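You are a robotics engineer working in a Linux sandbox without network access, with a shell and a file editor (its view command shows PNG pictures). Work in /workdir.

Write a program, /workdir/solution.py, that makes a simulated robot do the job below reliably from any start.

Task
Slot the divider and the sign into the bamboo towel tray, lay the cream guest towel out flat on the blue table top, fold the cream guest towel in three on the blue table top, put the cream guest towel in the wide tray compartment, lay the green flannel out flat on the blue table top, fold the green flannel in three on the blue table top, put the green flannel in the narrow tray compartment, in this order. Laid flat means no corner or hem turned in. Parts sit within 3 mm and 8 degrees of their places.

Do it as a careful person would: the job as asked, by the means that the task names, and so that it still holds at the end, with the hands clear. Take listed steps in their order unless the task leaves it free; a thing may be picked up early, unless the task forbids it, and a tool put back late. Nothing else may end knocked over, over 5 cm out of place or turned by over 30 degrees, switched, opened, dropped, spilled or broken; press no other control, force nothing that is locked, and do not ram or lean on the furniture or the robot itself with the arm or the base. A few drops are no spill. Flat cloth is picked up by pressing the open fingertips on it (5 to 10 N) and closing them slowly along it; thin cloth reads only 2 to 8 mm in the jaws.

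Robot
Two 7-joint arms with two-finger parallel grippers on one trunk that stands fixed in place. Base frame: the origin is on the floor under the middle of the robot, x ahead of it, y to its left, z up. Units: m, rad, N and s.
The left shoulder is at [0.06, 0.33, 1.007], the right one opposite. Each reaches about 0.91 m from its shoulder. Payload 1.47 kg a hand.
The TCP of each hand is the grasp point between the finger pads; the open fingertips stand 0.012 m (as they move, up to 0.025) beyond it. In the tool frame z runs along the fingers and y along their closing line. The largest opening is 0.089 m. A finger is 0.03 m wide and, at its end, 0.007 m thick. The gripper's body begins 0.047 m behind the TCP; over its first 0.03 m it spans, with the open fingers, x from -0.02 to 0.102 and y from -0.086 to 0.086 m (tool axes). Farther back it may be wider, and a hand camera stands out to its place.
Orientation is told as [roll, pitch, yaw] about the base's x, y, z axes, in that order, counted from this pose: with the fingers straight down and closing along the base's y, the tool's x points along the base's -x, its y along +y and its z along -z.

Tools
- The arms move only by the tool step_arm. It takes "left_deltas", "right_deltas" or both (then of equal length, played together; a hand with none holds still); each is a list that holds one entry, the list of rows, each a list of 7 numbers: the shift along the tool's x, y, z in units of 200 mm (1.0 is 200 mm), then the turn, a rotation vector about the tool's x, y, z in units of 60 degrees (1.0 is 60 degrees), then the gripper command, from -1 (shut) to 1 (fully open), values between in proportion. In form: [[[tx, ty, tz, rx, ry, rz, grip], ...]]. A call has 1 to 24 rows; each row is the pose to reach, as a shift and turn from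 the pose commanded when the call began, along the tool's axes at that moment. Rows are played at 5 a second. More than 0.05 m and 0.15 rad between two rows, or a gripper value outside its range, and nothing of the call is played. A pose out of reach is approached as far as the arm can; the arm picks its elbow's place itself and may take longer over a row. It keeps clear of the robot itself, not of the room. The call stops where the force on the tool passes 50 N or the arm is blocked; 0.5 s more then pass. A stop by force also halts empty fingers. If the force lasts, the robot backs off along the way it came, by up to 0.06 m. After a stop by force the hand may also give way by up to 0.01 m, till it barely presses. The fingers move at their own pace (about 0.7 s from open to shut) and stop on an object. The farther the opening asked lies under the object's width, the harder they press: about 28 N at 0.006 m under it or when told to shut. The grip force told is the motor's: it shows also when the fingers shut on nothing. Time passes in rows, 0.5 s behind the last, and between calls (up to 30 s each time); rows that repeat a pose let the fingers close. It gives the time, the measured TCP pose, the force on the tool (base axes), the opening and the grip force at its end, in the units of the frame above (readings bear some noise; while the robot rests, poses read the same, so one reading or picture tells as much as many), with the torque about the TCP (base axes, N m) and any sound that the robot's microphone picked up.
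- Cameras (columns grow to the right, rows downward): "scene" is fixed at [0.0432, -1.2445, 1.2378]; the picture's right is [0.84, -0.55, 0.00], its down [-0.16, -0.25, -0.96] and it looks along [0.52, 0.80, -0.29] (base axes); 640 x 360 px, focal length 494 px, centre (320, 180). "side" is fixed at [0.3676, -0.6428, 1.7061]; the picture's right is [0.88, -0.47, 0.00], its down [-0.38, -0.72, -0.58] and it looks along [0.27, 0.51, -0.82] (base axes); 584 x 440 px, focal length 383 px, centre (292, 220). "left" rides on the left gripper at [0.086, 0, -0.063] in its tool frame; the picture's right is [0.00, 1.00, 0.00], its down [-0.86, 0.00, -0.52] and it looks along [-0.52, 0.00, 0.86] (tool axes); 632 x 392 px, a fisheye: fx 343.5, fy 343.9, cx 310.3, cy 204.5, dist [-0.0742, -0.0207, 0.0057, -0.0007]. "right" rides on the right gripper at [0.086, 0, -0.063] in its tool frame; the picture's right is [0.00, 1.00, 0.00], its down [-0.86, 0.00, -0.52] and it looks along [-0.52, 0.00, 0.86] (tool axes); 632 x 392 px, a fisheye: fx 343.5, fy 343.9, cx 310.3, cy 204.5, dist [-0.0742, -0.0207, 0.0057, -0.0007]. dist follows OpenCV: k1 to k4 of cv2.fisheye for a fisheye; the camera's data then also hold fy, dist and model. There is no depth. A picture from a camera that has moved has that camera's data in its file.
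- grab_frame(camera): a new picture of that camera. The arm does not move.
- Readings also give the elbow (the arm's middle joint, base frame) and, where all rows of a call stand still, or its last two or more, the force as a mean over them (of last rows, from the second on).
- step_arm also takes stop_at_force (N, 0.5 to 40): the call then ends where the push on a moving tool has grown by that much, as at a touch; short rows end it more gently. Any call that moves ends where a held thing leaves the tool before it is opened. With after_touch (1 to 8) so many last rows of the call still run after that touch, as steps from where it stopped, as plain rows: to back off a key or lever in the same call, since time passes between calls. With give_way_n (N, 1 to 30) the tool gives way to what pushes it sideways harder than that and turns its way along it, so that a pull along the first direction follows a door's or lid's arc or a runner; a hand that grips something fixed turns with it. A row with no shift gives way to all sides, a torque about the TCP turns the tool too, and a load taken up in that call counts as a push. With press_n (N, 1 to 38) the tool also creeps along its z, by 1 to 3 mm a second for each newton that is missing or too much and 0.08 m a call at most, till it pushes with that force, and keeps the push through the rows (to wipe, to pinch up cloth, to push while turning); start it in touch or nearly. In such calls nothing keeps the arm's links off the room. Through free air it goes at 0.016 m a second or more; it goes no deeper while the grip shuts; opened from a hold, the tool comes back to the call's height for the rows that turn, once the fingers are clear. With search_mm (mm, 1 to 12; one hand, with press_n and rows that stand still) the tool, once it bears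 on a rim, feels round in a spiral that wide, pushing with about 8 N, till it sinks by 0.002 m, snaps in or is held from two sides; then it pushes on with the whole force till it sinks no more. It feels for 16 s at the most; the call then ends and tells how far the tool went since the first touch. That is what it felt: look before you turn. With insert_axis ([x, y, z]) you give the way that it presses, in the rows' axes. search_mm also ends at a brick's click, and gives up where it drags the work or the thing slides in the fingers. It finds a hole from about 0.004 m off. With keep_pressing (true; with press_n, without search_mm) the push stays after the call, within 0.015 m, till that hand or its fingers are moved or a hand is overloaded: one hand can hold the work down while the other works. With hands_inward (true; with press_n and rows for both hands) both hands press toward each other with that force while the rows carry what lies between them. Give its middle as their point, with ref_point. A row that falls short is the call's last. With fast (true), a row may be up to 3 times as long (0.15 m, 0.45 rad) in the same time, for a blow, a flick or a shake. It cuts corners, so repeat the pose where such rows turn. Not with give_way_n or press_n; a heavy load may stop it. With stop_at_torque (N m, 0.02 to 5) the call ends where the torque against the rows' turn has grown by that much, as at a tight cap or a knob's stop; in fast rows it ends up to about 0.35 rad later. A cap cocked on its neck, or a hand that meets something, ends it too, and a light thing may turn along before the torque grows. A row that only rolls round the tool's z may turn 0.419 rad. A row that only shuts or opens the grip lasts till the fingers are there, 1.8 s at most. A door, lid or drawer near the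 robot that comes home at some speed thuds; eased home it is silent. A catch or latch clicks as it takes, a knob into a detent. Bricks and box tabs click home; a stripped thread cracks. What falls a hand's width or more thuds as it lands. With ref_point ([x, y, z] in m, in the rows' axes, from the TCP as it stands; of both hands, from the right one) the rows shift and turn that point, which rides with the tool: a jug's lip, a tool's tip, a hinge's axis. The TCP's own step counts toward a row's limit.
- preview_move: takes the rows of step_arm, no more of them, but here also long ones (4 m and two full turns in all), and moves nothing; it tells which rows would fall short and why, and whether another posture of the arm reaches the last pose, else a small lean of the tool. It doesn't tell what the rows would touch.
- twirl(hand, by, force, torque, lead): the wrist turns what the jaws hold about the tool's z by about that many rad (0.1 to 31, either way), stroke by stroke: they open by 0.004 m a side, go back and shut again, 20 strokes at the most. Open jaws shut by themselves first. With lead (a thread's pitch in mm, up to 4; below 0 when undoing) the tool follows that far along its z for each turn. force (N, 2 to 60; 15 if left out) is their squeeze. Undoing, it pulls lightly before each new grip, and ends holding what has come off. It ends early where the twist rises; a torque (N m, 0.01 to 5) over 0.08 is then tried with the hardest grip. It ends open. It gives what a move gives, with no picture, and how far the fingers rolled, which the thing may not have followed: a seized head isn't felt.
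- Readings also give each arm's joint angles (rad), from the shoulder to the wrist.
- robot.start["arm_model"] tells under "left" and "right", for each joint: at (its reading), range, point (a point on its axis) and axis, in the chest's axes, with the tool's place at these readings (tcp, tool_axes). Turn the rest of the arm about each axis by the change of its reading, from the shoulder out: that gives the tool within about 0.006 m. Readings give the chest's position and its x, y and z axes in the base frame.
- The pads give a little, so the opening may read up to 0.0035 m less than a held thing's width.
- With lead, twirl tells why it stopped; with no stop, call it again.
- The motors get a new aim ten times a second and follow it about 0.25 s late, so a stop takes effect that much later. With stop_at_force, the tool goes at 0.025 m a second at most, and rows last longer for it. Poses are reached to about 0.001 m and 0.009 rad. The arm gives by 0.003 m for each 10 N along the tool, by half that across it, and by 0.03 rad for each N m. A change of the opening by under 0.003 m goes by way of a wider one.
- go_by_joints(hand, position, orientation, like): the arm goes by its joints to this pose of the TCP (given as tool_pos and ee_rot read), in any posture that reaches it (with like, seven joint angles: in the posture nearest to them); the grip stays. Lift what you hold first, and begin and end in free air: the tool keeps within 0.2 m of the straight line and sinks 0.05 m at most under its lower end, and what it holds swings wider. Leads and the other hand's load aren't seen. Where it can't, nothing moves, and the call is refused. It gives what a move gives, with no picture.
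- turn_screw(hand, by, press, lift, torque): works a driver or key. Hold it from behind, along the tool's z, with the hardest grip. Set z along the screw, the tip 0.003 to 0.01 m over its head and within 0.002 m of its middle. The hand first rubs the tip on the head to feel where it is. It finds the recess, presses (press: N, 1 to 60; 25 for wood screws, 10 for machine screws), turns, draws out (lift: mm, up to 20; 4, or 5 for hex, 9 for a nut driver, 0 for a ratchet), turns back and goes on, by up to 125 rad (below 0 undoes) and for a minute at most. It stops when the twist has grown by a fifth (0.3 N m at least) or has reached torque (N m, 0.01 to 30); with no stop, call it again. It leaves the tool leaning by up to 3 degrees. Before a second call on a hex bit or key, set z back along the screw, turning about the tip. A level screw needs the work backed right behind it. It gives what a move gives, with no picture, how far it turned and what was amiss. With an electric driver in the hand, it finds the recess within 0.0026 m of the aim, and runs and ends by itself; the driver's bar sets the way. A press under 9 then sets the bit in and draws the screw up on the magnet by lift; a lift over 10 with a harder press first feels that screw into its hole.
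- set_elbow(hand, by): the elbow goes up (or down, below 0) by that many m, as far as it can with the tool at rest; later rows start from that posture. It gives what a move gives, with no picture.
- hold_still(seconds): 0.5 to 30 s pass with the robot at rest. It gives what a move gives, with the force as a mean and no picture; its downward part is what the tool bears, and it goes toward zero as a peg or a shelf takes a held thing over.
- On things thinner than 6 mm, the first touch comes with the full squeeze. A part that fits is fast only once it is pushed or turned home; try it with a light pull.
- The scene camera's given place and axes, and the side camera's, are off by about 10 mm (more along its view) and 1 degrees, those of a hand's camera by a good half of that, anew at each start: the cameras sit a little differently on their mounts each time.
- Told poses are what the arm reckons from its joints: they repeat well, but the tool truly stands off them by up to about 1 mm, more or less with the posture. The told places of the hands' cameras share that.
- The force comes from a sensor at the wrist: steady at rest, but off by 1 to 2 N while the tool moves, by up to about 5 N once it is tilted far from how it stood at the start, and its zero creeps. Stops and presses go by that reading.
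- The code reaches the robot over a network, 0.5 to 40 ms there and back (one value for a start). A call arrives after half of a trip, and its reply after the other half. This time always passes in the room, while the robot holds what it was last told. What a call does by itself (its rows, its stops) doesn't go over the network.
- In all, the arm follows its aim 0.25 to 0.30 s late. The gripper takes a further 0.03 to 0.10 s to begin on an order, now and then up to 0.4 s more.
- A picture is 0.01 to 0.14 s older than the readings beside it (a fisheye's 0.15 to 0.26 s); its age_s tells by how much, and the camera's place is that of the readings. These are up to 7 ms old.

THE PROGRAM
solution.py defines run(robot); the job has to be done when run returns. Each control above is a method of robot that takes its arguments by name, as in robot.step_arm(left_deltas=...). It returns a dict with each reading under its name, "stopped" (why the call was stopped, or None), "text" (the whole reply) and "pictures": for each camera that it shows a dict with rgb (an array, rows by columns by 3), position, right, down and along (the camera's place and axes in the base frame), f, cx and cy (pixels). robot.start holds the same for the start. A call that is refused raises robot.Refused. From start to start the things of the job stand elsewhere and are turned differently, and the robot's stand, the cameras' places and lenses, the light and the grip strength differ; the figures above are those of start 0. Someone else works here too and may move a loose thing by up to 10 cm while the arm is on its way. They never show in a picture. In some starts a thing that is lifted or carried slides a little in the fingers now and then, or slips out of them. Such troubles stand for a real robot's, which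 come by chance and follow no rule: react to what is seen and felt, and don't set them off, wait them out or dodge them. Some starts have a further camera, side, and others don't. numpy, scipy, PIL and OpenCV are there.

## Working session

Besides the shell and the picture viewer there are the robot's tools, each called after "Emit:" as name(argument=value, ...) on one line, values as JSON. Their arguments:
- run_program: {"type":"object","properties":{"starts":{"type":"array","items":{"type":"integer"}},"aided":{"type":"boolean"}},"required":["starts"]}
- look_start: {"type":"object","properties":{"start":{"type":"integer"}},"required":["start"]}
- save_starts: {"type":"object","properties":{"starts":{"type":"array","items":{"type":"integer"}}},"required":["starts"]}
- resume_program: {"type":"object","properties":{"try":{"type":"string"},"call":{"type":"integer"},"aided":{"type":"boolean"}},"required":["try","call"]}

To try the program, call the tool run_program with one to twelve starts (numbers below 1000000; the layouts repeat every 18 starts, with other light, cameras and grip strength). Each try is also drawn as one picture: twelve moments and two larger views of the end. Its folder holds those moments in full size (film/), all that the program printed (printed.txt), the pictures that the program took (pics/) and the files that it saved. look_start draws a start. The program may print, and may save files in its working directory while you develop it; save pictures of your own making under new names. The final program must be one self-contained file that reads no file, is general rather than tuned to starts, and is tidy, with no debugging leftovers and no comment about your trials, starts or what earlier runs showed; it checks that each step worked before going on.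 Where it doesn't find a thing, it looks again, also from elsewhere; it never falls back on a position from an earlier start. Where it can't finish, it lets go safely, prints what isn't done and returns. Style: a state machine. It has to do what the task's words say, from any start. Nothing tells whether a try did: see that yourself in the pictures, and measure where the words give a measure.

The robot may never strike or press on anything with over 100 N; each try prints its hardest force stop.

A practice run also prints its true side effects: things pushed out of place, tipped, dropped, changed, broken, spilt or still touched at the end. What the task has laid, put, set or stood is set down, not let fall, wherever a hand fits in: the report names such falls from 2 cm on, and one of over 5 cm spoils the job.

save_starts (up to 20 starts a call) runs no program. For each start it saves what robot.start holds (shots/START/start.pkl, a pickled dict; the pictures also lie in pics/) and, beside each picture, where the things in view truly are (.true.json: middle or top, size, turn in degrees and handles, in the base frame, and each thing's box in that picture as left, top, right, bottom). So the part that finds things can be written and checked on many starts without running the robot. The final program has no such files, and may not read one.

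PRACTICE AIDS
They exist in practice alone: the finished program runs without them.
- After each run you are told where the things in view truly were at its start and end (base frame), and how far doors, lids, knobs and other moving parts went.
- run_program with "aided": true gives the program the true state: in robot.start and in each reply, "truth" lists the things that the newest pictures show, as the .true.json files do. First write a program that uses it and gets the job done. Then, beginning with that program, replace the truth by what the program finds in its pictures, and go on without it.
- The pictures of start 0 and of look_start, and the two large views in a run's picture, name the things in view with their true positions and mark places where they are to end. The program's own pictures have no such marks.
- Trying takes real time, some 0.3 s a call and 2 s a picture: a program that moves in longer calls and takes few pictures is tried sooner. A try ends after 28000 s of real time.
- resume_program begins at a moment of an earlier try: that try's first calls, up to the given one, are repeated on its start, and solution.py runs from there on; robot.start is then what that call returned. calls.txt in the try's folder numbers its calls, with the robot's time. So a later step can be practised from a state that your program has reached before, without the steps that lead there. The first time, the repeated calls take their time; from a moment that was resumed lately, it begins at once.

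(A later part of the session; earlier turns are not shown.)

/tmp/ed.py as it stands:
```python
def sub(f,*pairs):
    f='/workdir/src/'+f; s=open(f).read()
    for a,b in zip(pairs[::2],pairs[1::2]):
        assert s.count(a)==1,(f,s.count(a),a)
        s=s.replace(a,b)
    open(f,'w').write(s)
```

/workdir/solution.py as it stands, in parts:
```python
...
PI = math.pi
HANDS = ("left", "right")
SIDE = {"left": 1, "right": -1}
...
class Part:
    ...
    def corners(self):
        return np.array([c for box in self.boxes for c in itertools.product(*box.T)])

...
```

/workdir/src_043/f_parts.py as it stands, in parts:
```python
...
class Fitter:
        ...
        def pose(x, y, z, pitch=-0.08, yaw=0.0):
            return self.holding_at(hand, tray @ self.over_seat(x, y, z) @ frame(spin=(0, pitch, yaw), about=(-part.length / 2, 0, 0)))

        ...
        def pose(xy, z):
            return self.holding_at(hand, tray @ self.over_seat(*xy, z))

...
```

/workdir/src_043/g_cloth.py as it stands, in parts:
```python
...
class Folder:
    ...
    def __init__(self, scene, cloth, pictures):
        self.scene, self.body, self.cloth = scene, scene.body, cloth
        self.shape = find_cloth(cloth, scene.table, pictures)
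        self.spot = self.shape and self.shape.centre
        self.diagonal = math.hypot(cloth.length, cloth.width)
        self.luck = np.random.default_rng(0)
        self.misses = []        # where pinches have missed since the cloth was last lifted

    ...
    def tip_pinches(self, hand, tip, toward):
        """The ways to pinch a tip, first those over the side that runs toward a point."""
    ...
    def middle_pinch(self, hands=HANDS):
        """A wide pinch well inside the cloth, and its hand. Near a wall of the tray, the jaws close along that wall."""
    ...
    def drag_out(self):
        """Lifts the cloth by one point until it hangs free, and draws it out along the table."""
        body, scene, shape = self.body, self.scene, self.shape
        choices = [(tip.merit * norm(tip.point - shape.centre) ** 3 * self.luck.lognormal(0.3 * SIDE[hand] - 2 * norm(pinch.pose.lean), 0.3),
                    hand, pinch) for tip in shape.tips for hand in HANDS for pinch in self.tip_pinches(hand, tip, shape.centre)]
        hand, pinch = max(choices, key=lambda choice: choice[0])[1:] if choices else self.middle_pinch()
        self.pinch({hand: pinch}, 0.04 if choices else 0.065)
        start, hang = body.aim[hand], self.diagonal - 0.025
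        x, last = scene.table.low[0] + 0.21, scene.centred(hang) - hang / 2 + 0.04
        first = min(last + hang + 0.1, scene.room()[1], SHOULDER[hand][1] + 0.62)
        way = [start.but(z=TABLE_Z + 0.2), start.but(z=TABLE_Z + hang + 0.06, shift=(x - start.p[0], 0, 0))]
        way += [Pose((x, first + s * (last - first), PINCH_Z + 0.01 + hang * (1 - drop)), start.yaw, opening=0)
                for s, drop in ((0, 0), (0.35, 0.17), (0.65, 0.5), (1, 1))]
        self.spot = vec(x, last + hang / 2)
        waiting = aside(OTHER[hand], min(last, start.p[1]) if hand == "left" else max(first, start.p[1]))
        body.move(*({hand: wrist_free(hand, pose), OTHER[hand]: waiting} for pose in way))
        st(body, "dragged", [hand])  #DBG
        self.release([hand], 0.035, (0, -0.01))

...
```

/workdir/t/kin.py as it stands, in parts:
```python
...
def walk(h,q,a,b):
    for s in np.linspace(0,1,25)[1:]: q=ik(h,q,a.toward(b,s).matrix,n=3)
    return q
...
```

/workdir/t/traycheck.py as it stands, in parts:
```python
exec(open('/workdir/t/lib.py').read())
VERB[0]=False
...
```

View /workdir/pics/m.png

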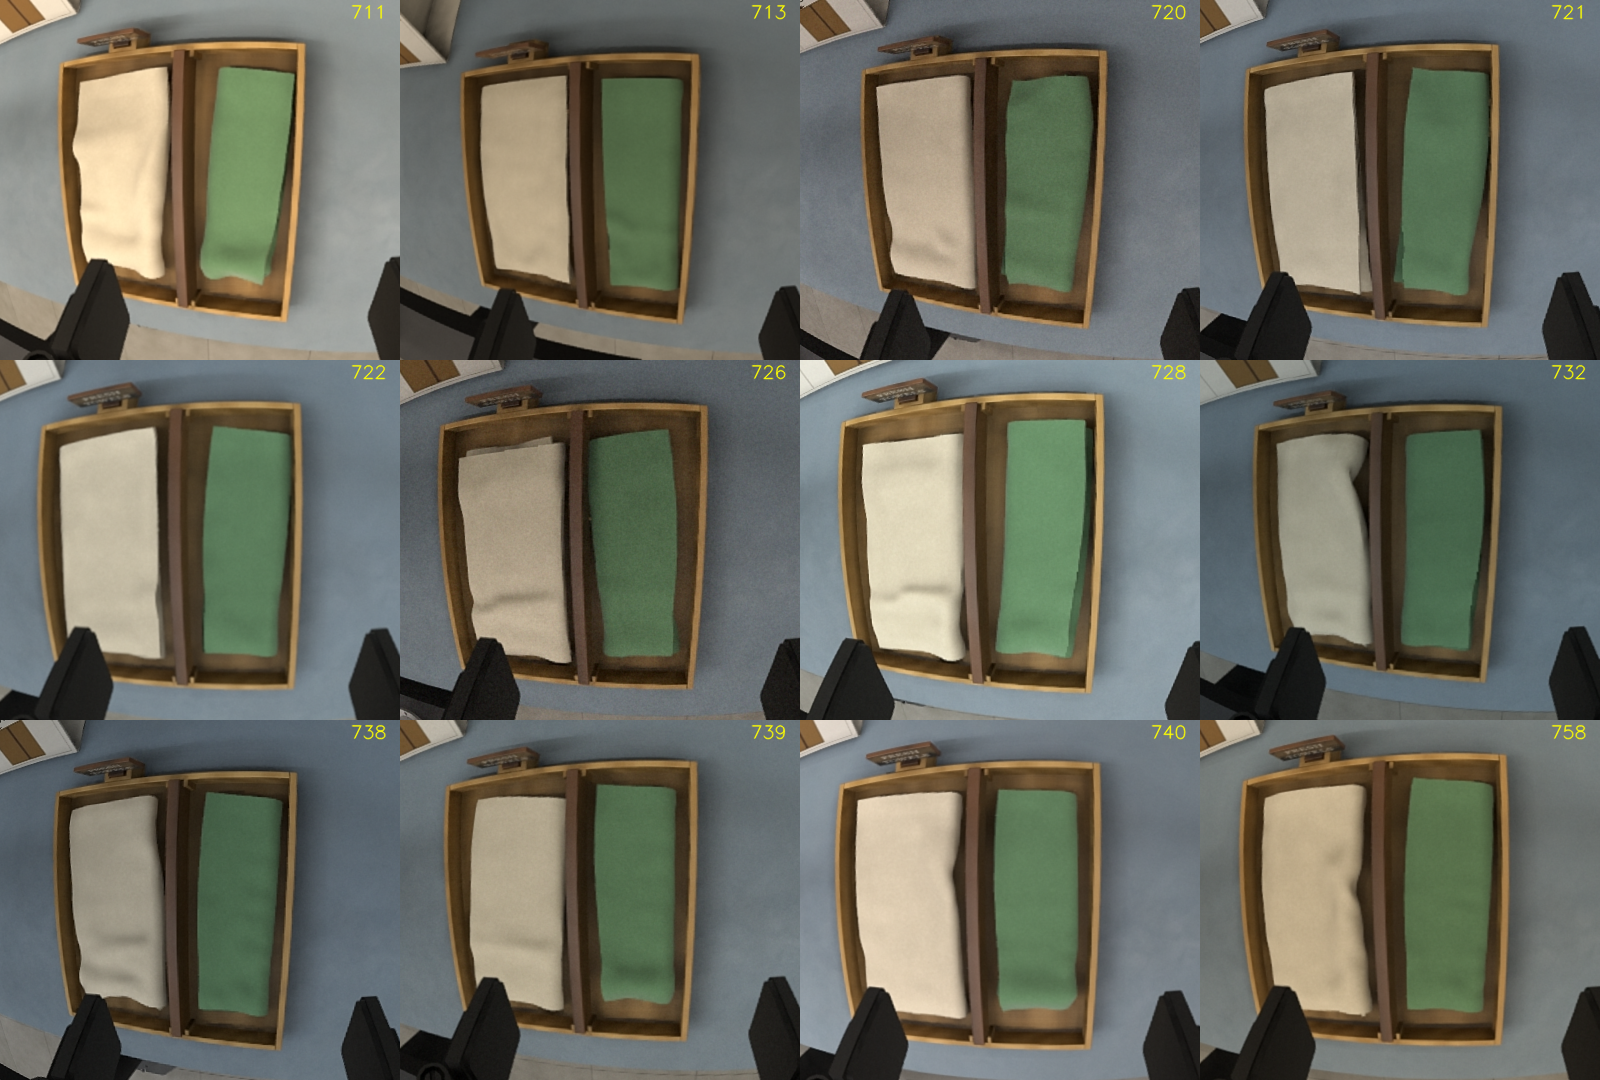

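```bash
cd /workdir; cat final.sh; ./final.sh; wc solution.py; grep -n "DBG\|log(\|truth\|open(" solution.py; awk 'length>140' solution.py | wc -l; python3 -m pyflakes solution.py 2>&1 | head; sed -n 1,150p src/c_vision.py
```

```text
#!/bin/bash
# clean build
cd /workdir; cat src/[a-h]_*.py | grep -v '#DBG' > solution.py; python3 -c "import solution"; wc -l solution.py; date
1742 solution.py
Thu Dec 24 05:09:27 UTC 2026
 1742 10190 87484 solution.py
265:    red, green, blue = np.moveaxis(np.log(cv2.GaussianBlur(rgb.astype(np.float32), (0, 0), 0.9) + 4), -1, 0)
3
python3.13: No module named pyflakes
# ---------------------------------------------------------------- seeing

# Tests on warmth (red over blue), greenness and brightness: logarithms, counted from those of the table top.
COLOURS = {
    "table": lambda w, g, l: (abs(w + 0.1 * np.minimum(l, -0.1)) < 0.08) & (abs(g) < 0.05) & (l > -1.1),
    "bamboo": lambda w, g, l: (w > 0.6) & (g > 0.03),
    "dark": lambda w, g, l: (((w > 0.3) & (g < 0.05 * w - 0.025) & (l < w - 0.45)) | (g < 0.217 * w - 0.035 * l - 0.168) & (w > 0.7)
                             | ((w < -0.02) & (g < 0.05) & (l < -0.45))),
    "cream": lambda w, g, l: (w + 0.25 * np.maximum(l, 0) > 0.19) & (w < 0.58) & (abs(g - 0.03) < 0.06) & (l > -0.8),
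    "green": lambda w, g, l: (g > 0.11) & (w < 0.42),
}


def tones(rgb):
    red, green, blue = np.moveaxis(np.log(cv2.GaussianBlur(rgb.astype(np.float32), (0, 0), 0.9) + 4), -1, 0)
    return np.stack([red - blue, green - (red + blue) / 2, (red + green + blue) / 3])


def disc(radius):
    return cv2.getStructuringElement(cv2.MORPH_ELLIPSE, (2 * radius + 1,) * 2)


def opened(mask, radius):
    return cv2.morphologyEx(mask.astype(np.uint8), cv2.MORPH_OPEN, disc(radius))


def closed(mask, radius):
    return cv2.morphologyEx(mask.astype(np.uint8), cv2.MORPH_CLOSE, disc(radius))


def contours(mask):
    """The outlines of a mask's patches as (column, row), the largest first."""
    found = cv2.findContours(mask.astype(np.uint8), cv2.RETR_EXTERNAL, cv2.CHAIN_APPROX_NONE)[0]
    return [c[:, 0] for c in sorted(found, key=cv2.contourArea, reverse=True)]


def sample(image, pixels):
    pixels = pixels.astype(np.float32)
    return cv2.remap(image.astype(np.float32), pixels[..., 0], pixels[..., 1], cv2.INTER_LINEAR)


class Camera:
    """What is learnt of a hand's camera: its shift and turn on its mount, and how it shows the table top."""

    def __init__(self):
        self.mount = np.eye(4)
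        self.blue = None


class Picture:
    def __init__(self, data, camera):
        self.rgb, self.camera = np.asarray(data["rgb"]), camera
        self.told = frame(data["position"])
        self.told[:3, :3] = Rotation.from_matrix(np.transpose([data["right"], data["down"], data["along"]])).as_matrix()
        self.focal, self.centre = vec(data["f"], data.get("fy", data["f"])), vec(data["cx"], data["cy"])
        self.angles = np.linspace(0, 1.5, 1501)
        fisheye = data.get("model") == "fisheye"
        self.radii = self.angles * np.polyval([*data["dist"][::-1], 1], self.angles ** 2) if fisheye else np.tan(self.angles)
        self.clear = np.zeros(self.rgb.shape[:2], np.uint8)
        cv2.circle(self.clear, self.centre.astype(int), int(0.96 * data["f"]), 1, -1)
        tone = tones(self.rgb)
        if camera.blue is None:
            lit = tone[:, self.rgb.max(-1) > 60]
            camera.blue = np.median(lit[:, lit[0] < np.percentile(lit[0], 10) + 0.06], axis=1)
        self.tone = tone - camera.blue[:, None, None]
        table = COLOURS["table"](*self.tone)
        if table.mean() > 0.05:
            self.tone[2] -= np.median(self.tone[2][table])

    @property
    def place(self):
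        return self.told @ self.camera.mount

    def project(self, points):
        q = moved(inv(self.place), points)
        aside = np.hypot(q[..., 0], q[..., 1]) + 1e-12
        radius = np.interp(np.arctan2(aside, q[..., 2]), self.angles, self.radii)
        return q[..., :2] * (radius / aside)[..., None] * self.focal + self.centre

    def sights(self, pixels):
        """The directions that pixels look in, in the camera's axes."""
        q = (pixels - self.centre) / self.focal
        angle = np.interp(norm(q, axis=-1, keepdims=True), self.radii, self.angles)
        return np.concatenate([unit(q) * np.sin(angle), np.cos(angle)], -1)

    def hide(self, points):
        cv2.fillConvexPoly(self.clear, cv2.convexHull(self.project(points).astype(np.int32)), 0)

    def hide_fingers(self, tool, opening):
        tip = np.interp(opening, (0.04, 0.07, MAX_OPENING), (0.028, 0.023, 0.016))
        for side in (1, -1):
            self.hide(moved(tool, [(x, side * (opening / 2 + y), z) for z, thick in ((tip, 0.01), (tip - 0.055, 0.026))
                                   for x in (-0.018, 0.018) for y in (-0.002, thick)]))

    def keep_to(self, table):
        """Leaves out the leaflet and all that lies beyond the table's edges."""
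        corners = np.array([table.low, (table.low[0], table.high[1]), table.high, (table.high[0], table.low[1])])
        edge = np.linspace(corners, np.roll(corners, -1, 0), 30, axis=1).reshape(-1, 2)
        self.clear &= cv2.fillPoly(0 * self.clear, [self.project(at_height(edge, TABLE_Z)).astype(np.int32)], 1)
        self.hide(moved(table.leaflet, LEAFLET))

    def mask(self, colour):
        mask = COLOURS[colour](*self.tone)
        if colour == "dark":
            # The sign's face can have the hue of the shaded table top. It is told by its print, or by lying amid bamboo.
            warmth, greenness, light = self.tone
            ground = cv2.morphologyEx(light, cv2.MORPH_OPEN, disc(7))
            slate = (ground < -0.5) & (warmth < 0.3) & (greenness < 0.06) & (self.clear > 0)
            letters = slate & (light > ground + 0.25)
            mask |= slate & (cv2.blur(letters.astype(np.float32), (25, 25)) > 0.03)
            bamboo = self.mask("bamboo")
            holes = ndimage.binary_fill_holes(bamboo) & ~bamboo
            mask |= holes & ~ndimage.binary_propagation(opened(self.mask("cream") | self.mask("green"), 8), mask=holes)
        return mask & (self.clear > 0)

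    def edge_rays(self, colour, against):
        """Rays (origin, direction) through the points where patches of one colour end against the others."""
        beyond = sum(self.mask(other) for other in against)
        steps = np.arange(-4, 4.1, 0.5)
        pixels = [np.zeros((0, 2))]
        for contour in contours(opened(closed(self.mask(colour), 3), 1)):
            if len(contour) < 30:
                continue
            line = ndimage.gaussian_filter1d(contour.astype(float), 1.5, axis=0, mode="wrap")
            out = left_of(unit(np.roll(line, -2, 0) - np.roll(line, 2, 0)))
            across = line[:, None] + out[:, None] * steps[:, None]
            colours = sample(self.rgb, across)
            change, shade = np.gradient(colours, axis=1), unit(colours[:, -1:])
            slope = norm(change - 0.75 * shade * (change * shade).sum(-1, keepdims=True), axis=2)
            slope *= abs(steps - steps[(slope * np.exp(-steps ** 2 / 8)).argmax(1), None]) < 1.6
            weight = np.maximum(slope - 0.6 * slope.max(1, keepdims=True), 1e-9)
            shift = weight @ steps / weight.sum(1)
            good = (sample(beyond, across)[:, -1] > 0.5) & (sample(self.clear, across).min(1) > 0.99)
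            pixels.append((line + out * shift[:, None])[good])
        sights = self.sights(np.concatenate(pixels)) @ self.place[:3, :3].T
        return np.stack([np.broadcast_to(self.place[:3, 3], sights.shape), sights], 1)


def calibrate(pictures):
    """Finds how the cameras sit on their mounts, so that the rays to features shared by pictures meet."""
    features = []
    for picture in pictures:
        grey = cv2.cvtColor(picture.rgb, cv2.COLOR_RGB2GRAY)
        keys, codes = cv2.SIFT_create(1500, contrastThreshold=0.02).detectAndCompute(grey, cv2.erode(picture.clear, disc(16)))
        features.append((picture.sights(np.array([k.pt for k in keys]) - 0.25), unit(np.sqrt(codes))))
    pairs, sights = [], []
    for i, j in itertools.combinations(range(len(pictures)), 2):
        unlike = 1 - features[i][1] @ features[j][1].T
        rows = np.arange(len(unlike))
        best, second = np.argpartition(unlike, 1, axis=1)[:, :2].T
```

```bash
cd /workdir; awk 'length>136 {print FILENAME": "FNR": "length": "$0}' solution.py; grep -n "#" solution.py | grep -v -- "-----"; python3 - <<'E'
import ast,re
s=open('/workdir/solution.py').read(); t=ast.parse(s)
names=[n.name for n in ast.walk(t) if isinstance(n,(ast.FunctionDef,ast.ClassDef))]+[x.id for n in t.body if isinstance(n,ast.Assign) for x in ast.walk(n.targets[0]) if isinstance(x,ast.Name)]
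print([n for n in names if len(re.findall(r'\b'+n+r'\b',s))<2])
print(re.findall(r'\n{4,}',s), repr(s[-60:]))
E
```

```text
solution.py: 172: 138:         balls = moved(leaning(hand, pose).matrix, [CAMERA_PLACE, (0, 0.03, -0.07), (0, -0.03, -0.07), (0, 0, -0.16), (0, 0, -WRIST_BACK)])
solution.py: 1019: 137:         self.body.go(hand, *(self.holding_at(hand, frame((0, 0, z)) @ self.place) for z in (0.018, -0.008)), step=0.002, stop_at_force=4)
solution.py: 1039: 141:         score = 8 * np.minimum(room, 0.07 + self.part.corners[:, 1].max()) - np.maximum(reach, 0.64) - 0.1 * norm(cells - (0.55, 0), axis=-1)
solution.py: 1347: 141:         choices = [(tip.merit * norm(tip.point - shape.centre) ** 3 * self.luck.lognormal(0.3 * SIDE[hand] - 2 * norm(pinch.pose.lean), 0.3),
solution.py: 1376: 138:         return (vec(near + 0.24, self.scene.centred(cloth.length + 0.02), PINCH_Z + min(cloth.length, self.diagonal - 0.5 * span) + 0.03),
solution.py: 1460: 141:         arc = [(*(inward * travel * (1 - math.cos(a)) / 2), 0.39 * travel * math.sin(a) + rise * a / PI) for a in np.linspace(0, PI, 15)[1:]]
31:UNMEASURABLE = (IndexError, ValueError, cv2.error)      # what the fits raise when a picture shows too little
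203:    turns: list     # motions that leave it as it is
204:    rests: tuple    # the turns with which it can rest on a table
205:    seat: tuple     # its place in the tray's frame
206:    hover: tuple    # where it is held, from the mouth of its seat, for the camera to see both well
207:    grips: tuple    # for the left hand: the usual one, and those for when it has fallen
208:    offer: Pose     # the grip by which one hand takes it from the other
229:    bay: tuple      # the sides of its compartment, along the tray's y
253:# Tests on warmth (red over blue), greenness and brightness: logarithms, counted from those of the table top.
355:            # The sign's face can have the hue of the shaded table top. It is told by its print, or by lying amid bamboo.
804:        self.waiting = None     # the shape of a cloth that waits at the table's left end
916:        self.place = None       # where it rests, or where it is to go back to
917:        self.hold = {}          # by hand: the hand's pose in the part's frame
918:        self.snags = 0          # how often something has been in the way of seeing or taking it as it lies
974:        self.snags += at_tray       # until it is properly held
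1175:        self.hold[hand] = frame((-0.004, 0, 0)) @ self.hold[hand]       # it may lie farther ahead in the jaws than it seems
1199:PINCH_Z = TABLE_Z + 0.029      # the TCP's height when the fingers press on one layer
1252:        self.misses = []        # where pinches have missed since the cloth was last lifted
1403:        # Where the table is not deep enough, the spare length goes into a pleat rather than into a turned hem.
1450:        # The outer finger starts just off the hem: a hem that is doubled up in the jaws stays turned back when they open.
1522:        ahead = self.scene.tray[:2, 0]      # a lean to the side would make the cloth hang askew
1576:        self.folds = None       # None until the cloth has been seen lying flat
1577:        self.stalls = 0         # inspections in a row that have shown the same number of folds
1578:        self.spreads = None     # counted from the last drag
1579:        self.slides = []        # the sides to which it has not been slid since it was spread
1580:        self.fold_side = 1      # the side from which the first fold is laid
['inspect_part', 'make_room', 'inspect_cloth', 'check_all', 'recover']
[] ', "put away"][done:]\n\n\ndef run(robot):\n    Job(robot).run()\n'
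```

```bash
cd /workdir; cat > /tmp/e.py <<'E'
import sys; sys.path.insert(0,'/workdir/t')
from ed import sub
sub('g_cloth.py','''        body, scene, shape = self.body, self.scene, self.shape
        choices = [(tip.merit * norm(tip.point - shape.centre) ** 3 * self.luck.lognormal(0.3 * SIDE[hand] - 2 * norm(pinch.pose.lean), 0.3),
                    hand, pinch) for tip in shape.tips for hand in HANDS for pinch in self.tip_pinches(hand, tip, shape.centre)]
        hand, pinch = max(choices, key=lambda choice: choice[0])[1:] if choices else self.middle_pinch()
''','''        body, scene, shape = self.body, self.scene, self.shape

        def appeal(choice):
            tip, hand, pinch = choice
            return tip.merit * norm(tip.point - shape.centre) ** 3 * self.luck.lognormal(0.3 * SIDE[hand] - 2 * norm(pinch.pose.lean), 0.3)

        choices = [(tip, hand, pinch) for tip in shape.tips for hand in HANDS for pinch in self.tip_pinches(hand, tip, shape.centre)]
        hand, pinch = max(choices, key=appeal)[1:] if choices else self.middle_pinch()
''','''        arc = [(*(inward * travel * (1 - math.cos(a)) / 2), 0.39 * travel * math.sin(a) + rise * a / PI) for a in np.linspace(0, PI, 15)[1:]]
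''','''        arc = [(*(inward * travel * (1 - math.cos(a)) / 2), 0.39 * travel * math.sin(a) + rise * a / PI)
               for a in np.linspace(0, PI, 15)[1:]]
''','''        self.luck = np.random.default_rng(0)
''','''        self.luck = np.random.default_rng(0)        # varies close choices, so that a poor one is not made over and over
''')
sub('f_parts.py','''        score = 8 * np.minimum(room, 0.07 + self.part.corners[:, 1].max()) - np.maximum(reach, 0.64) - 0.1 * norm(cells - (0.55, 0), axis=-1)
''','''        enough = 0.07 + self.part.corners[:, 1].max()
        score = 8 * np.minimum(room, enough) - np.maximum(reach, 0.64) - 0.1 * norm(cells - (0.55, 0), axis=-1)
''')
E
python3 /tmp/e.py; ./final.sh; cp -r src src_044; cp solution.py clean_044.py; md5sum solution.py
```

```text
1748 solution.py
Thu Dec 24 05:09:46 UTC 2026
a152d2eb5ec474654c181408cfa789fb  solution.py
```

Emit:
run_program(starts=[800,801,802,803,804,805,806,807,808,809,810,811])

```text
start 800: the program ran to its end; ended at 516 s after 323 calls; force stops 0; side effects: none; picture: runs/044_start800/film.png
truly, at the start (base frame, m): dark divider middle [0.734, -0.227, 0.762], turned 144.0 degrees; towel sign middle [0.8, 0.011, 0.78], turned -72.0 degrees; cream guest towel middle [0.755, 0.244, 0.763], its own corners [[0.761, 0.328, 0.743], [0.688, 0.252, 0.743], [0.706, 0.107, 0.743], [0.764, 0.324, 0.788]], 23% lying open; blue table top top [0.72, -0.2, 0.74], turned -90.0 degrees; wide tray compartment top [0.615, -0.508, 0.746], turned -90.0 degrees; green flannel middle [0.526, 0.2, 0.762], its own corners [[0.565, 0.203, 0.743], [0.561, 0.104, 0.75], [0.495, 0.1, 0.748], [0.568, 0.295, 0.751]], 32% lying open; narrow tray compartment top [0.615, -0.669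, 0.746], turned -90.0 degrees; bamboo towel tray middle [0.629, -0.575, 0.76], turned -90.0 degrees
truly, at the end (base frame, m): dark divider middle [0.612, -0.602, 0.768], turned 90.0 degrees; towel sign middle [0.792, -0.52, 0.786], turned -90.0 degrees; cream guest towel middle [0.616, -0.512, 0.758], its own corners [[0.484, -0.571, 0.77], [0.747, -0.55, 0.765], [0.749, -0.429, 0.749], [0.472, -0.45, 0.756]], 34% lying open; blue table top top [0.72, -0.2, 0.74], turned -90.0 degrees; wide tray compartment top [0.611, -0.508, 0.746], turned -90.0 degrees; green flannel middle [0.614, -0.667, 0.755], its own corners [[0.75, -0.622, 0.767], [0.747, -0.695, 0.754], [0.489, -0.706, 0.757], [0.484, -0.634, 0.768]], 35% lying open; narrow tray compartment top [0.612, -0.669, 0.746], turned -90.0 degrees; bamboo towel tray middle [0.625, -0.576, 0.76], turned -90.0 degrees; towel tray leaflet middle [0.956, -0.303, 0.873], turned -88.0 degrees

start 801: the program ran to its end; ended at 553 s after 352 calls; force stops 0; side effects: none; picture: runs/044_start801/film.png
truly, at the start (base frame, m): dark divider middle [0.6, -0.108, 0.762], turned -104.0 degrees; towel sign middle [0.647, 0.072, 0.78], turned -100.0 degrees; cream guest towel middle [0.77, 0.352, 0.763], its own corners [[0.769, 0.432, 0.743], [0.7, 0.353, 0.743], [0.719, 0.216, 0.743], [0.77, 0.436, 0.786]], 23% lying open; blue table top top [0.72, -0.1, 0.74], turned -90.0 degrees; wide tray compartment top [0.615, -0.408, 0.746], turned -90.0 degrees; green flannel middle [0.53, 0.282, 0.763], its own corners [[0.569, 0.263, 0.747], [0.509, 0.189, 0.745], [0.453, 0.213, 0.746], [0.622, 0.321, 0.754]], 29% lying open; narrow tray compartment top [0.615, -0.569, 0.746], turned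 -90.0 degrees
truly, at the end (base frame, m): dark divider middle [0.609, -0.501, 0.768], turned -90.0 degrees; towel sign middle [0.79, -0.421, 0.786], turned -91.0 degrees; cream guest towel middle [0.615, -0.406, 0.759], its own corners [[0.489, -0.346, 0.755], [0.745, -0.351, 0.756], [0.745, -0.479, 0.772], [0.472, -0.465, 0.756]], 33% lying open; blue table top top [0.72, -0.1, 0.74], turned -90.0 degrees; wide tray compartment top [0.609, -0.408, 0.746], turned -90.0 degrees; green flannel middle [0.615, -0.574, 0.759], its own corners [[0.742, -0.583, 0.762], [0.495, -0.596, 0.754], [0.484, -0.532, 0.754], [0.742, -0.536, 0.75]], 35% lying open; narrow tray compartment top [0.608, -0.569, 0.746], turned -90.0 degrees; bamboo towel tray middle [0.623, -0.475, 0.76], turned -90.0 degrees; towel tray leaflet middle [0.959, -0.1, 0.873], turned -90.0 degrees

start 802: the program ran to its end; ended at 620 s after 407 calls; force stops 0; side effects: none; picture: runs/044_start802/film.png
truly, at the start (base frame, m): dark divider middle [0.767, 0.015, 0.762], turned 172.0 degrees; towel sign middle [0.66, 0.179, 0.78], turned -103.0 degrees; cream guest towel middle [0.745, 0.445, 0.764], its own corners [[0.743, 0.52, 0.743], [0.678, 0.439, 0.743], [0.71, 0.304, 0.743], [0.736, 0.524, 0.795]], 22% lying open; blue table top top [0.72, 0.0, 0.74], turned -90.0 degrees; wide tray compartment top [0.615, -0.308, 0.746], turned -90.0 degrees; green flannel middle [0.53, 0.342, 0.763], its own corners [[0.571, 0.337, 0.746], [0.542, 0.247, 0.746], [0.487, 0.25, 0.746], [0.605, 0.404, 0.754]], 28% lying open; narrow tray compartment top [0.615, -0.469, 0.746], turned -90.0 degrees; bamboo towel tray middle [0.629, -0.375, 0.76], turned -90.0 degrees
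truly, at the end (base frame, m): dark divider middle [0.612, -0.401, 0.768], turned -90.0 degrees; towel sign middle [0.794, -0.321, 0.786], turned -90.0 degrees; cream guest towel middle [0.613, -0.306, 0.755], its own corners [[0.482, -0.243, 0.76], [0.74, -0.25, 0.759], [0.758, -0.377, 0.756], [0.481, -0.37, 0.763]], 34% lying open; blue table top top [0.72, 0.0, 0.74], turned -90.0 degrees; wide tray compartment top [0.613, -0.307, 0.746], turned -90.0 degrees; green flannel middle [0.614, -0.473, 0.755], its own corners [[0.75, -0.515, 0.768], [0.485, -0.505, 0.763], [0.485, -0.433, 0.757], [0.747, -0.444, 0.757]], 36% lying open; narrow tray compartment top [0.612, -0.468, 0.746], turned -90.0 degrees; bamboo towel tray middle [0.627, -0.375, 0.76], turned -90.0 degrees

start 803: the program ran to its end; ended at 501 s after 320 calls; force stops 0; side effects: none; picture: runs/044_start803/film.png
truly, at the start (base frame, m): dark divider middle [0.552, -0.02, 0.762], turned 20.0 degrees; towel sign middle [0.574, 0.202, 0.78], turned -59.0 degrees; cream guest towel middle [0.615, 0.402, 0.763], its own corners [[0.618, 0.483, 0.743], [0.547, 0.405, 0.743], [0.56, 0.265, 0.743], [0.617, 0.485, 0.78]], 23% lying open; blue table top top [0.62, 0.0, 0.74], turned -90.0 degrees; wide tray compartment top [0.515, -0.308, 0.746], turned -90.0 degrees; green flannel middle [0.407, 0.434, 0.763], its own corners [[0.451, 0.443, 0.746], [0.446, 0.347, 0.746], [0.384, 0.33, 0.746], [0.453, 0.518, 0.752]], 30% lying open; narrow tray compartment top [0.515, -0.469, 0.746], turned -90.0 degrees; bamboo towel tray middle [0.529, -0.375, 0.76], turned -90.0 degrees; towel tray leaflet middle [0.829, 0.05, 0.873], turned -98.0 degrees
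truly, at the end (base frame, m): dark divider middle [0.512, -0.401, 0.768], turned -90.0 degrees; towel sign middle [0.693, -0.321, 0.786], turned -90.0 degrees; cream guest towel middle [0.514, -0.302, 0.759], its own corners [[0.383, -0.378, 0.754], [0.642, -0.372, 0.749], [0.651, -0.249, 0.763], [0.381, -0.258, 0.767]], 32% lying open; blue table top top [0.62, 0.0, 0.74], turned -90.0 degrees; wide tray compartment top [0.512, -0.308, 0.746], turned -90.0 degrees; green flannel middle [0.51, -0.472, 0.755], its own corners [[0.377, -0.502, 0.755], [0.386, -0.423, 0.765], [0.652, -0.444, 0.765], [0.641, -0.508, 0.756]], 35% lying open; narrow tray compartment top [0.511, -0.469, 0.746], turned -90.0 degrees; bamboo towel tray middle [0.526, -0.375, 0.76], turned -90.0 degrees; towel tray leaflet middle [0.829, 0.05, 0.873], turned -98.0 degrees

start 804: the program ran to its end; ended at 504 s after 325 calls; force stops 0; side effects: none; picture: runs/044_start804/film.png
truly, at the start (base frame, m): dark divider middle [0.613, -0.244, 0.762], turned -145.0 degrees; towel sign middle [0.69, 0.005, 0.78], turned -105.0 degrees; cream guest towel middle [0.665, 0.202, 0.763], its own corners [[0.668, 0.283, 0.743], [0.597, 0.205, 0.743], [0.61, 0.065, 0.743], [0.667, 0.285, 0.78]], 23% lying open; blue table top top [0.67, -0.2, 0.74], turned -90.0 degrees; wide tray compartment top [0.565, -0.508, 0.746], turned -90.0 degrees; green flannel middle [0.487, 0.152, 0.763], its own corners [[0.524, 0.133, 0.745], [0.467, 0.056, 0.748], [0.415, 0.081, 0.747], [0.577, 0.188, 0.757]], 28% lying open; narrow tray compartment top [0.565, -0.669, 0.746], turned -90.0 degrees
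truly, at the end (base frame, m): dark divider middle [0.563, -0.601, 0.768], turned 90.0 degrees; towel sign middle [0.745, -0.522, 0.786], turned -91.0 degrees; cream guest towel middle [0.566, -0.513, 0.758], its own corners [[0.432, -0.571, 0.768], [0.704, -0.567, 0.756], [0.708, -0.439, 0.765], [0.437, -0.45, 0.765]], 33% lying open; blue table top top [0.67, -0.2, 0.74], turned -90.0 degrees; wide tray compartment top [0.564, -0.508, 0.746], turned -90.0 degrees; green flannel middle [0.57, -0.672, 0.758], its own corners [[0.7, -0.7, 0.766], [0.697, -0.633, 0.762], [0.439, -0.629, 0.76], [0.441, -0.697, 0.757]], 35% lying open; narrow tray compartment top [0.562, -0.669, 0.746], turned -90.0 degrees; bamboo towel tray middle [0.577, -0.576, 0.76], turned -90.0 degrees; towel tray leaflet middle [0.901, -0.291, 0.873], turned -93.0 degrees

start 805: the program ran to its end; ended at 732 s after 462 calls; force stops 0; side effects: none; picture: runs/044_start805/film.png
truly, at the start (base frame, m): dark divider middle [0.659, -0.044, 0.762], turned -152.0 degrees; towel sign middle [0.699, 0.207, 0.78], turned -65.0 degrees; cream guest towel middle [0.734, 0.464, 0.762], its own corners [[0.739, 0.556, 0.75], [0.667, 0.474, 0.743], [0.679, 0.326, 0.743], [0.739, 0.546, 0.79]], 24% lying open; blue table top top [0.72, 0.0, 0.74], turned -90.0 degrees; wide tray compartment top [0.615, -0.308, 0.746], turned -90.0 degrees; green flannel middle [0.511, 0.313, 0.762], its own corners [[0.547, 0.307, 0.743], [0.51, 0.22, 0.746], [0.457, 0.223, 0.747], [0.586, 0.388, 0.745]], 26% lying open; narrow tray compartment top [0.615, -0.469, 0.746], turned -90.0 degrees; bamboo towel tray middle [0.629, -0.375, 0.76], turned -90.0 degrees
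truly, at the end (base frame, m): dark divider middle [0.612, -0.402, 0.768], turned 90.0 degrees; towel sign middle [0.793, -0.321, 0.786], turned -90.0 degrees; cream guest towel middle [0.609, -0.31, 0.756], its own corners [[0.471, -0.248, 0.754], [0.746, -0.259, 0.759], [0.748, -0.381, 0.763], [0.472, -0.368, 0.763]], 33% lying open; blue table top top [0.72, 0.0, 0.74], turned -90.0 degrees; wide tray compartment top [0.612, -0.308, 0.746], turned -90.0 degrees; green flannel middle [0.613, -0.475, 0.756], its own corners [[0.749, -0.511, 0.773], [0.745, -0.447, 0.759], [0.483, -0.437, 0.758], [0.484, -0.503, 0.769]], 35% lying open; narrow tray compartment top [0.612, -0.469, 0.746], turned -90.0 degrees; bamboo towel tray middle [0.626, -0.375, 0.76], turned -90.0 degrees; towel tray leaflet middle [0.916, 0.05, 0.873], turned -83.0 degrees

start 806: the program ran to its end; ended at 610 s after 381 calls; force stops 0; side effects: none; picture: runs/044_start806/film.png
truly, at the start (base frame, m): dark divider middle [0.668, -0.01, 0.762], turned 169.0 degrees; towel sign middle [0.749, 0.261, 0.78], turned -119.0 degrees; cream guest towel middle [0.715, 0.402, 0.763], its own corners [[0.718, 0.483, 0.743], [0.647, 0.405, 0.743], [0.66, 0.265, 0.743], [0.717, 0.485, 0.78]], 23% lying open; blue table top top [0.72, 0.0, 0.74], turned -90.0 degrees; wide tray compartment top [0.615, -0.308, 0.746], turned -90.0 degrees; green flannel middle [0.462, 0.371, 0.761], its own corners [[0.509, 0.357, 0.744], [0.466, 0.275, 0.743], [0.39, 0.292, 0.747], [0.539, 0.424, 0.749]], 30% lying open; narrow tray compartment top [0.615, -0.469, 0.746], turned -90.0 degrees; bamboo towel tray middle [0.629, -0.375, 0.76], turned -90.0 degrees
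truly, at the end (base frame, m): dark divider middle [0.612, -0.4, 0.768], turned 90.0 degrees; towel sign middle [0.793, -0.32, 0.786], turned -90.0 degrees; cream guest towel middle [0.619, -0.302, 0.758], its own corners [[0.484, -0.247, 0.769], [0.751, -0.256, 0.771], [0.754, -0.38, 0.753], [0.477, -0.367, 0.76]], 33% lying open; blue table top top [0.72, 0.0, 0.74], turned -90.0 degrees; wide tray compartment top [0.612, -0.307, 0.746], turned -90.0 degrees; green flannel middle [0.613, -0.473, 0.755], its own corners [[0.749, -0.515, 0.776], [0.748, -0.446, 0.758], [0.485, -0.431, 0.758], [0.484, -0.505, 0.77]], 35% lying open; narrow tray compartment top [0.611, -0.468, 0.746], turned -90.0 degrees; bamboo towel tray middle [0.626, -0.375, 0.76], turned -90.0 degrees; towel tray leaflet middle [0.907, 0.024, 0.873], turned -90.0 degrees
SPREAD: a pinch missed the cream guest towel

start 807: the program ran to its end; ended at 508 s after 323 calls; force stops 0; side effects: none; picture: runs/044_start807/film.png
truly, at the start (base frame, m): dark divider middle [0.62, -0.193, 0.762], turned -160.0 degrees; towel sign middle [0.519, -0.09, 0.78], turned -92.0 degrees; cream guest towel middle [0.576, 0.246, 0.764], its own corners [[0.579, 0.322, 0.743], [0.507, 0.244, 0.743], [0.537, 0.104, 0.743], [0.569, 0.327, 0.794]], 23% lying open; blue table top top [0.57, -0.2, 0.74], turned -90.0 degrees; wide tray compartment top [0.465, -0.508, 0.746], turned -90.0 degrees; green flannel middle [0.383, 0.206, 0.763], its own corners [[0.425, 0.2, 0.745], [0.397, 0.111, 0.745], [0.331, 0.116, 0.747], [0.454, 0.271, 0.751]], 29% lying open; narrow tray compartment top [0.465, -0.669, 0.746], turned -90.0 degrees
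truly, at the end (base frame, m): dark divider middle [0.462, -0.601, 0.768], turned 90.0 degrees; towel sign middle [0.643, -0.521, 0.786], turned -90.0 degrees; cream guest towel middle [0.457, -0.506, 0.757], its own corners [[0.601, -0.555, 0.758], [0.328, -0.562, 0.755], [0.323, -0.438, 0.767], [0.584, -0.439, 0.77]], 32% lying open; blue table top top [0.57, -0.2, 0.74], turned -90.0 degrees; wide tray compartment top [0.462, -0.508, 0.746], turned -90.0 degrees; green flannel middle [0.471, -0.667, 0.755], its own corners [[0.607, -0.707, 0.767], [0.341, -0.713, 0.764], [0.335, -0.64, 0.754], [0.602, -0.634, 0.755]], 36% lying open; narrow tray compartment top [0.461, -0.669, 0.746], turned -90.0 degrees; bamboo towel tray middle [0.476, -0.575, 0.76], turned -90.0 degrees; towel tray leaflet middle [0.803, -0.211, 0.873], turned -93.0 degrees

start 808: the program ran to its end; ended at 591 s after 376 calls; force stops 0; side effects: none; picture: runs/044_start808/film.png
truly, at the start (base frame, m): dark divider middle [0.664, -0.011, 0.762], turned -142.0 degrees; towel sign middle [0.772, 0.196, 0.78], turned -107.0 degrees; cream guest towel middle [0.763, 0.469, 0.764], its own corners [[0.742, 0.541, 0.743], [0.699, 0.447, 0.743], [0.765, 0.322, 0.743], [0.739, 0.546, 0.79]], 22% lying open; blue table top top [0.72, 0.0, 0.74], turned -90.0 degrees; wide tray compartment top [0.615, -0.308, 0.746], turned -90.0 degrees; green flannel middle [0.541, 0.327, 0.762], its own corners [[0.578, 0.311, 0.743], [0.52, 0.237, 0.745], [0.473, 0.253, 0.747], [0.632, 0.377, 0.751]], 28% lying open; narrow tray compartment top [0.615, -0.469, 0.746], turned -90.0 degrees; bamboo towel tray middle [0.629, -0.375, 0.76], turned -90.0 degrees
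truly, at the end (base frame, m): dark divider middle [0.611, -0.401, 0.768], turned 90.0 degrees; towel sign middle [0.793, -0.322, 0.786], turned -90.0 degrees; cream guest towel middle [0.607, -0.308, 0.757], its own corners [[0.476, -0.247, 0.756], [0.74, -0.261, 0.755], [0.751, -0.379, 0.749], [0.48, -0.371, 0.774]], 33% lying open; blue table top top [0.72, 0.0, 0.74], turned -90.0 degrees; wide tray compartment top [0.612, -0.308, 0.746], turned -90.0 degrees; green flannel middle [0.612, -0.476, 0.756], its own corners [[0.742, -0.515, 0.756], [0.752, -0.446, 0.764], [0.489, -0.431, 0.768], [0.479, -0.502, 0.756]], 36% lying open; narrow tray compartment top [0.611, -0.469, 0.746], turned -90.0 degrees; bamboo towel tray middle [0.625, -0.376, 0.76], turned -90.0 degrees; towel tray leaflet middle [0.944, -0.033, 0.873], turned -86.0 degrees
DRAG_OUT: a pinch missed the green flannel

start 809: the program ran to its end; ended at 650 s after 438 calls; force stops 0; side effects: none; picture: runs/044_start809/film.png
truly, at the start (base frame, m): dark divider middle [0.564, -0.117, 0.762], turned -125.0 degrees; towel sign middle [0.683, 0.053, 0.78], turned -113.0 degrees; cream guest towel middle [0.61, 0.264, 0.765], its own corners [[0.633, 0.344, 0.743], [0.548, 0.28, 0.743], [0.529, 0.151, 0.743], [0.623, 0.342, 0.798]], 23% lying open; blue table top top [0.62, -0.2, 0.74], turned -90.0 degrees; wide tray compartment top [0.515, -0.508, 0.746], turned -90.0 degrees; green flannel middle [0.369, 0.168, 0.76], its own corners [[0.412, 0.156, 0.743], [0.384, 0.068, 0.744], [0.301, 0.086, 0.748], [0.445, 0.223, 0.749]], 30% lying open; narrow tray compartment top [0.515, -0.669, 0.746], turned -90.0 degrees
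truly, at the end (base frame, m): dark divider middle [0.499, -0.602, 0.768], turned 90.0 degrees; towel sign middle [0.68, -0.52, 0.786], turned -90.0 degrees; cream guest towel middle [0.502, -0.519, 0.756], its own corners [[0.368, -0.588, 0.76], [0.635, -0.565, 0.763], [0.635, -0.436, 0.753], [0.363, -0.458, 0.766]], 34% lying open; blue table top top [0.62, -0.2, 0.74], turned -90.0 degrees; wide tray compartment top [0.499, -0.508, 0.746], turned -90.0 degrees; green flannel middle [0.499, -0.676, 0.755], its own corners [[0.64, -0.714, 0.767], [0.374, -0.717, 0.761], [0.369, -0.639, 0.757], [0.628, -0.644, 0.754]], 35% lying open; narrow tray compartment top [0.499, -0.669, 0.746], turned -90.0 degrees; bamboo towel tray middle [0.513, -0.576, 0.76], turned -90.0 degrees
SLOT_IN: stopped in row 8 (right hand): the held thing left the tool; the commanded pose is now the measured one
SLOT_IN: stopped in row 7 (right hand): the held thing left the tool; the commanded pose is now the measured one
SLOT_IN: stopped in row 7 (right hand): the held thing left the tool; the commanded pose is now the measured one
FOLD: a pose was out of reach

start 810: the program ran to its end; ended at 491 s after 311 calls; force stops 0; side effects: none; picture: runs/044_start810/film.png
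truly, at the start (base frame, m): dark divider middle [0.717, -0.055, 0.762], turned 65.0 degrees; towel sign middle [0.7, 0.081, 0.78], turned -89.0 degrees; cream guest towel middle [0.789, 0.413, 0.764], its own corners [[0.762, 0.489, 0.743], [0.729, 0.391, 0.743], [0.803, 0.268, 0.743], [0.764, 0.491, 0.793]], 22% lying open; blue table top top [0.77, -0.05, 0.74], turned -90.0 degrees; wide tray compartment top [0.665, -0.358, 0.746], turned -90.0 degrees; green flannel middle [0.569, 0.388, 0.763], its own corners [[0.605, 0.372, 0.743], [0.556, 0.286, 0.749], [0.491, 0.319, 0.748], [0.657, 0.437, 0.755]], 30% lying open; narrow tray compartment top [0.665, -0.519, 0.746], turned -90.0 degrees
truly, at the end (base frame, m): dark divider middle [0.663, -0.45, 0.768], turned 90.0 degrees; towel sign middle [0.844, -0.37, 0.786], turned -90.0 degrees; cream guest towel middle [0.664, -0.356, 0.755], its own corners [[0.53, -0.301, 0.765], [0.808, -0.301, 0.762], [0.804, -0.412, 0.754], [0.53, -0.419, 0.758]], 34% lying open; blue table top top [0.77, -0.05, 0.74], turned -90.0 degrees; wide tray compartment top [0.663, -0.358, 0.746], turned -90.0 degrees; green flannel middle [0.667, -0.522, 0.755], its own corners [[0.802, -0.564, 0.773], [0.802, -0.496, 0.758], [0.534, -0.484, 0.757], [0.536, -0.555, 0.77]], 36% lying open; narrow tray compartment top [0.663, -0.519, 0.746], turned -90.0 degrees; bamboo towel tray middle [0.677, -0.425, 0.76], turned -90.0 degrees; towel tray leaflet middle [1.002, -0.066, 0.873], turned -92.0 degrees

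start 811: the program ran to its end; ended at 541 s after 334 calls; force stops 0; side effects: none; picture: runs/044_start811/film.png
truly, at the start (base frame, m): dark divider middle [0.572, -0.202, 0.762], turned -54.0 degrees; towel sign middle [0.768, -0.022, 0.78], turned -113.0 degrees; cream guest towel middle [0.665, 0.152, 0.763], its own corners [[0.668, 0.233, 0.743], [0.597, 0.155, 0.743], [0.61, 0.015, 0.743], [0.667, 0.235, 0.78]], 23% lying open; blue table top top [0.67, -0.25, 0.74], turned -90.0 degrees; wide tray compartment top [0.565, -0.558, 0.746], turned -90.0 degrees; green flannel middle [0.447, 0.072, 0.761], its own corners [[0.494, 0.057, 0.744], [0.455, -0.028, 0.743], [0.385, -0.011, 0.747], [0.519, 0.12, 0.745]], 30% lying open; narrow tray compartment top [0.565, -0.719, 0.746], turned -90.0 degrees; bamboo towel tray middle [0.579, -0.625, 0.76], turned -90.0 degrees
truly, at the end (base frame, m): dark divider middle [0.558, -0.651, 0.768], turned -90.0 degrees; towel sign middle [0.74, -0.57, 0.786], turned -91.0 degrees; cream guest towel middle [0.557, -0.558, 0.755], its own corners [[0.693, -0.64, 0.759], [0.419, -0.618, 0.762], [0.425, -0.494, 0.769], [0.699, -0.511, 0.756]], 35% lying open; blue table top top [0.67, -0.25, 0.74], turned -90.0 degrees; wide tray compartment top [0.559, -0.557, 0.746], turned -90.0 degrees; green flannel middle [0.563, -0.717, 0.757], its own corners [[0.69, -0.666, 0.763], [0.698, -0.744, 0.757], [0.443, -0.751, 0.755], [0.442, -0.683, 0.766]], 33% lying open; narrow tray compartment top [0.558, -0.718, 0.746], turned -90.0 degrees; bamboo towel tray middle [0.572, -0.625, 0.76], turned -90.0 degrees; towel tray leaflet middle [0.909, -0.25, 0.873], turned -90.0 degrees
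```

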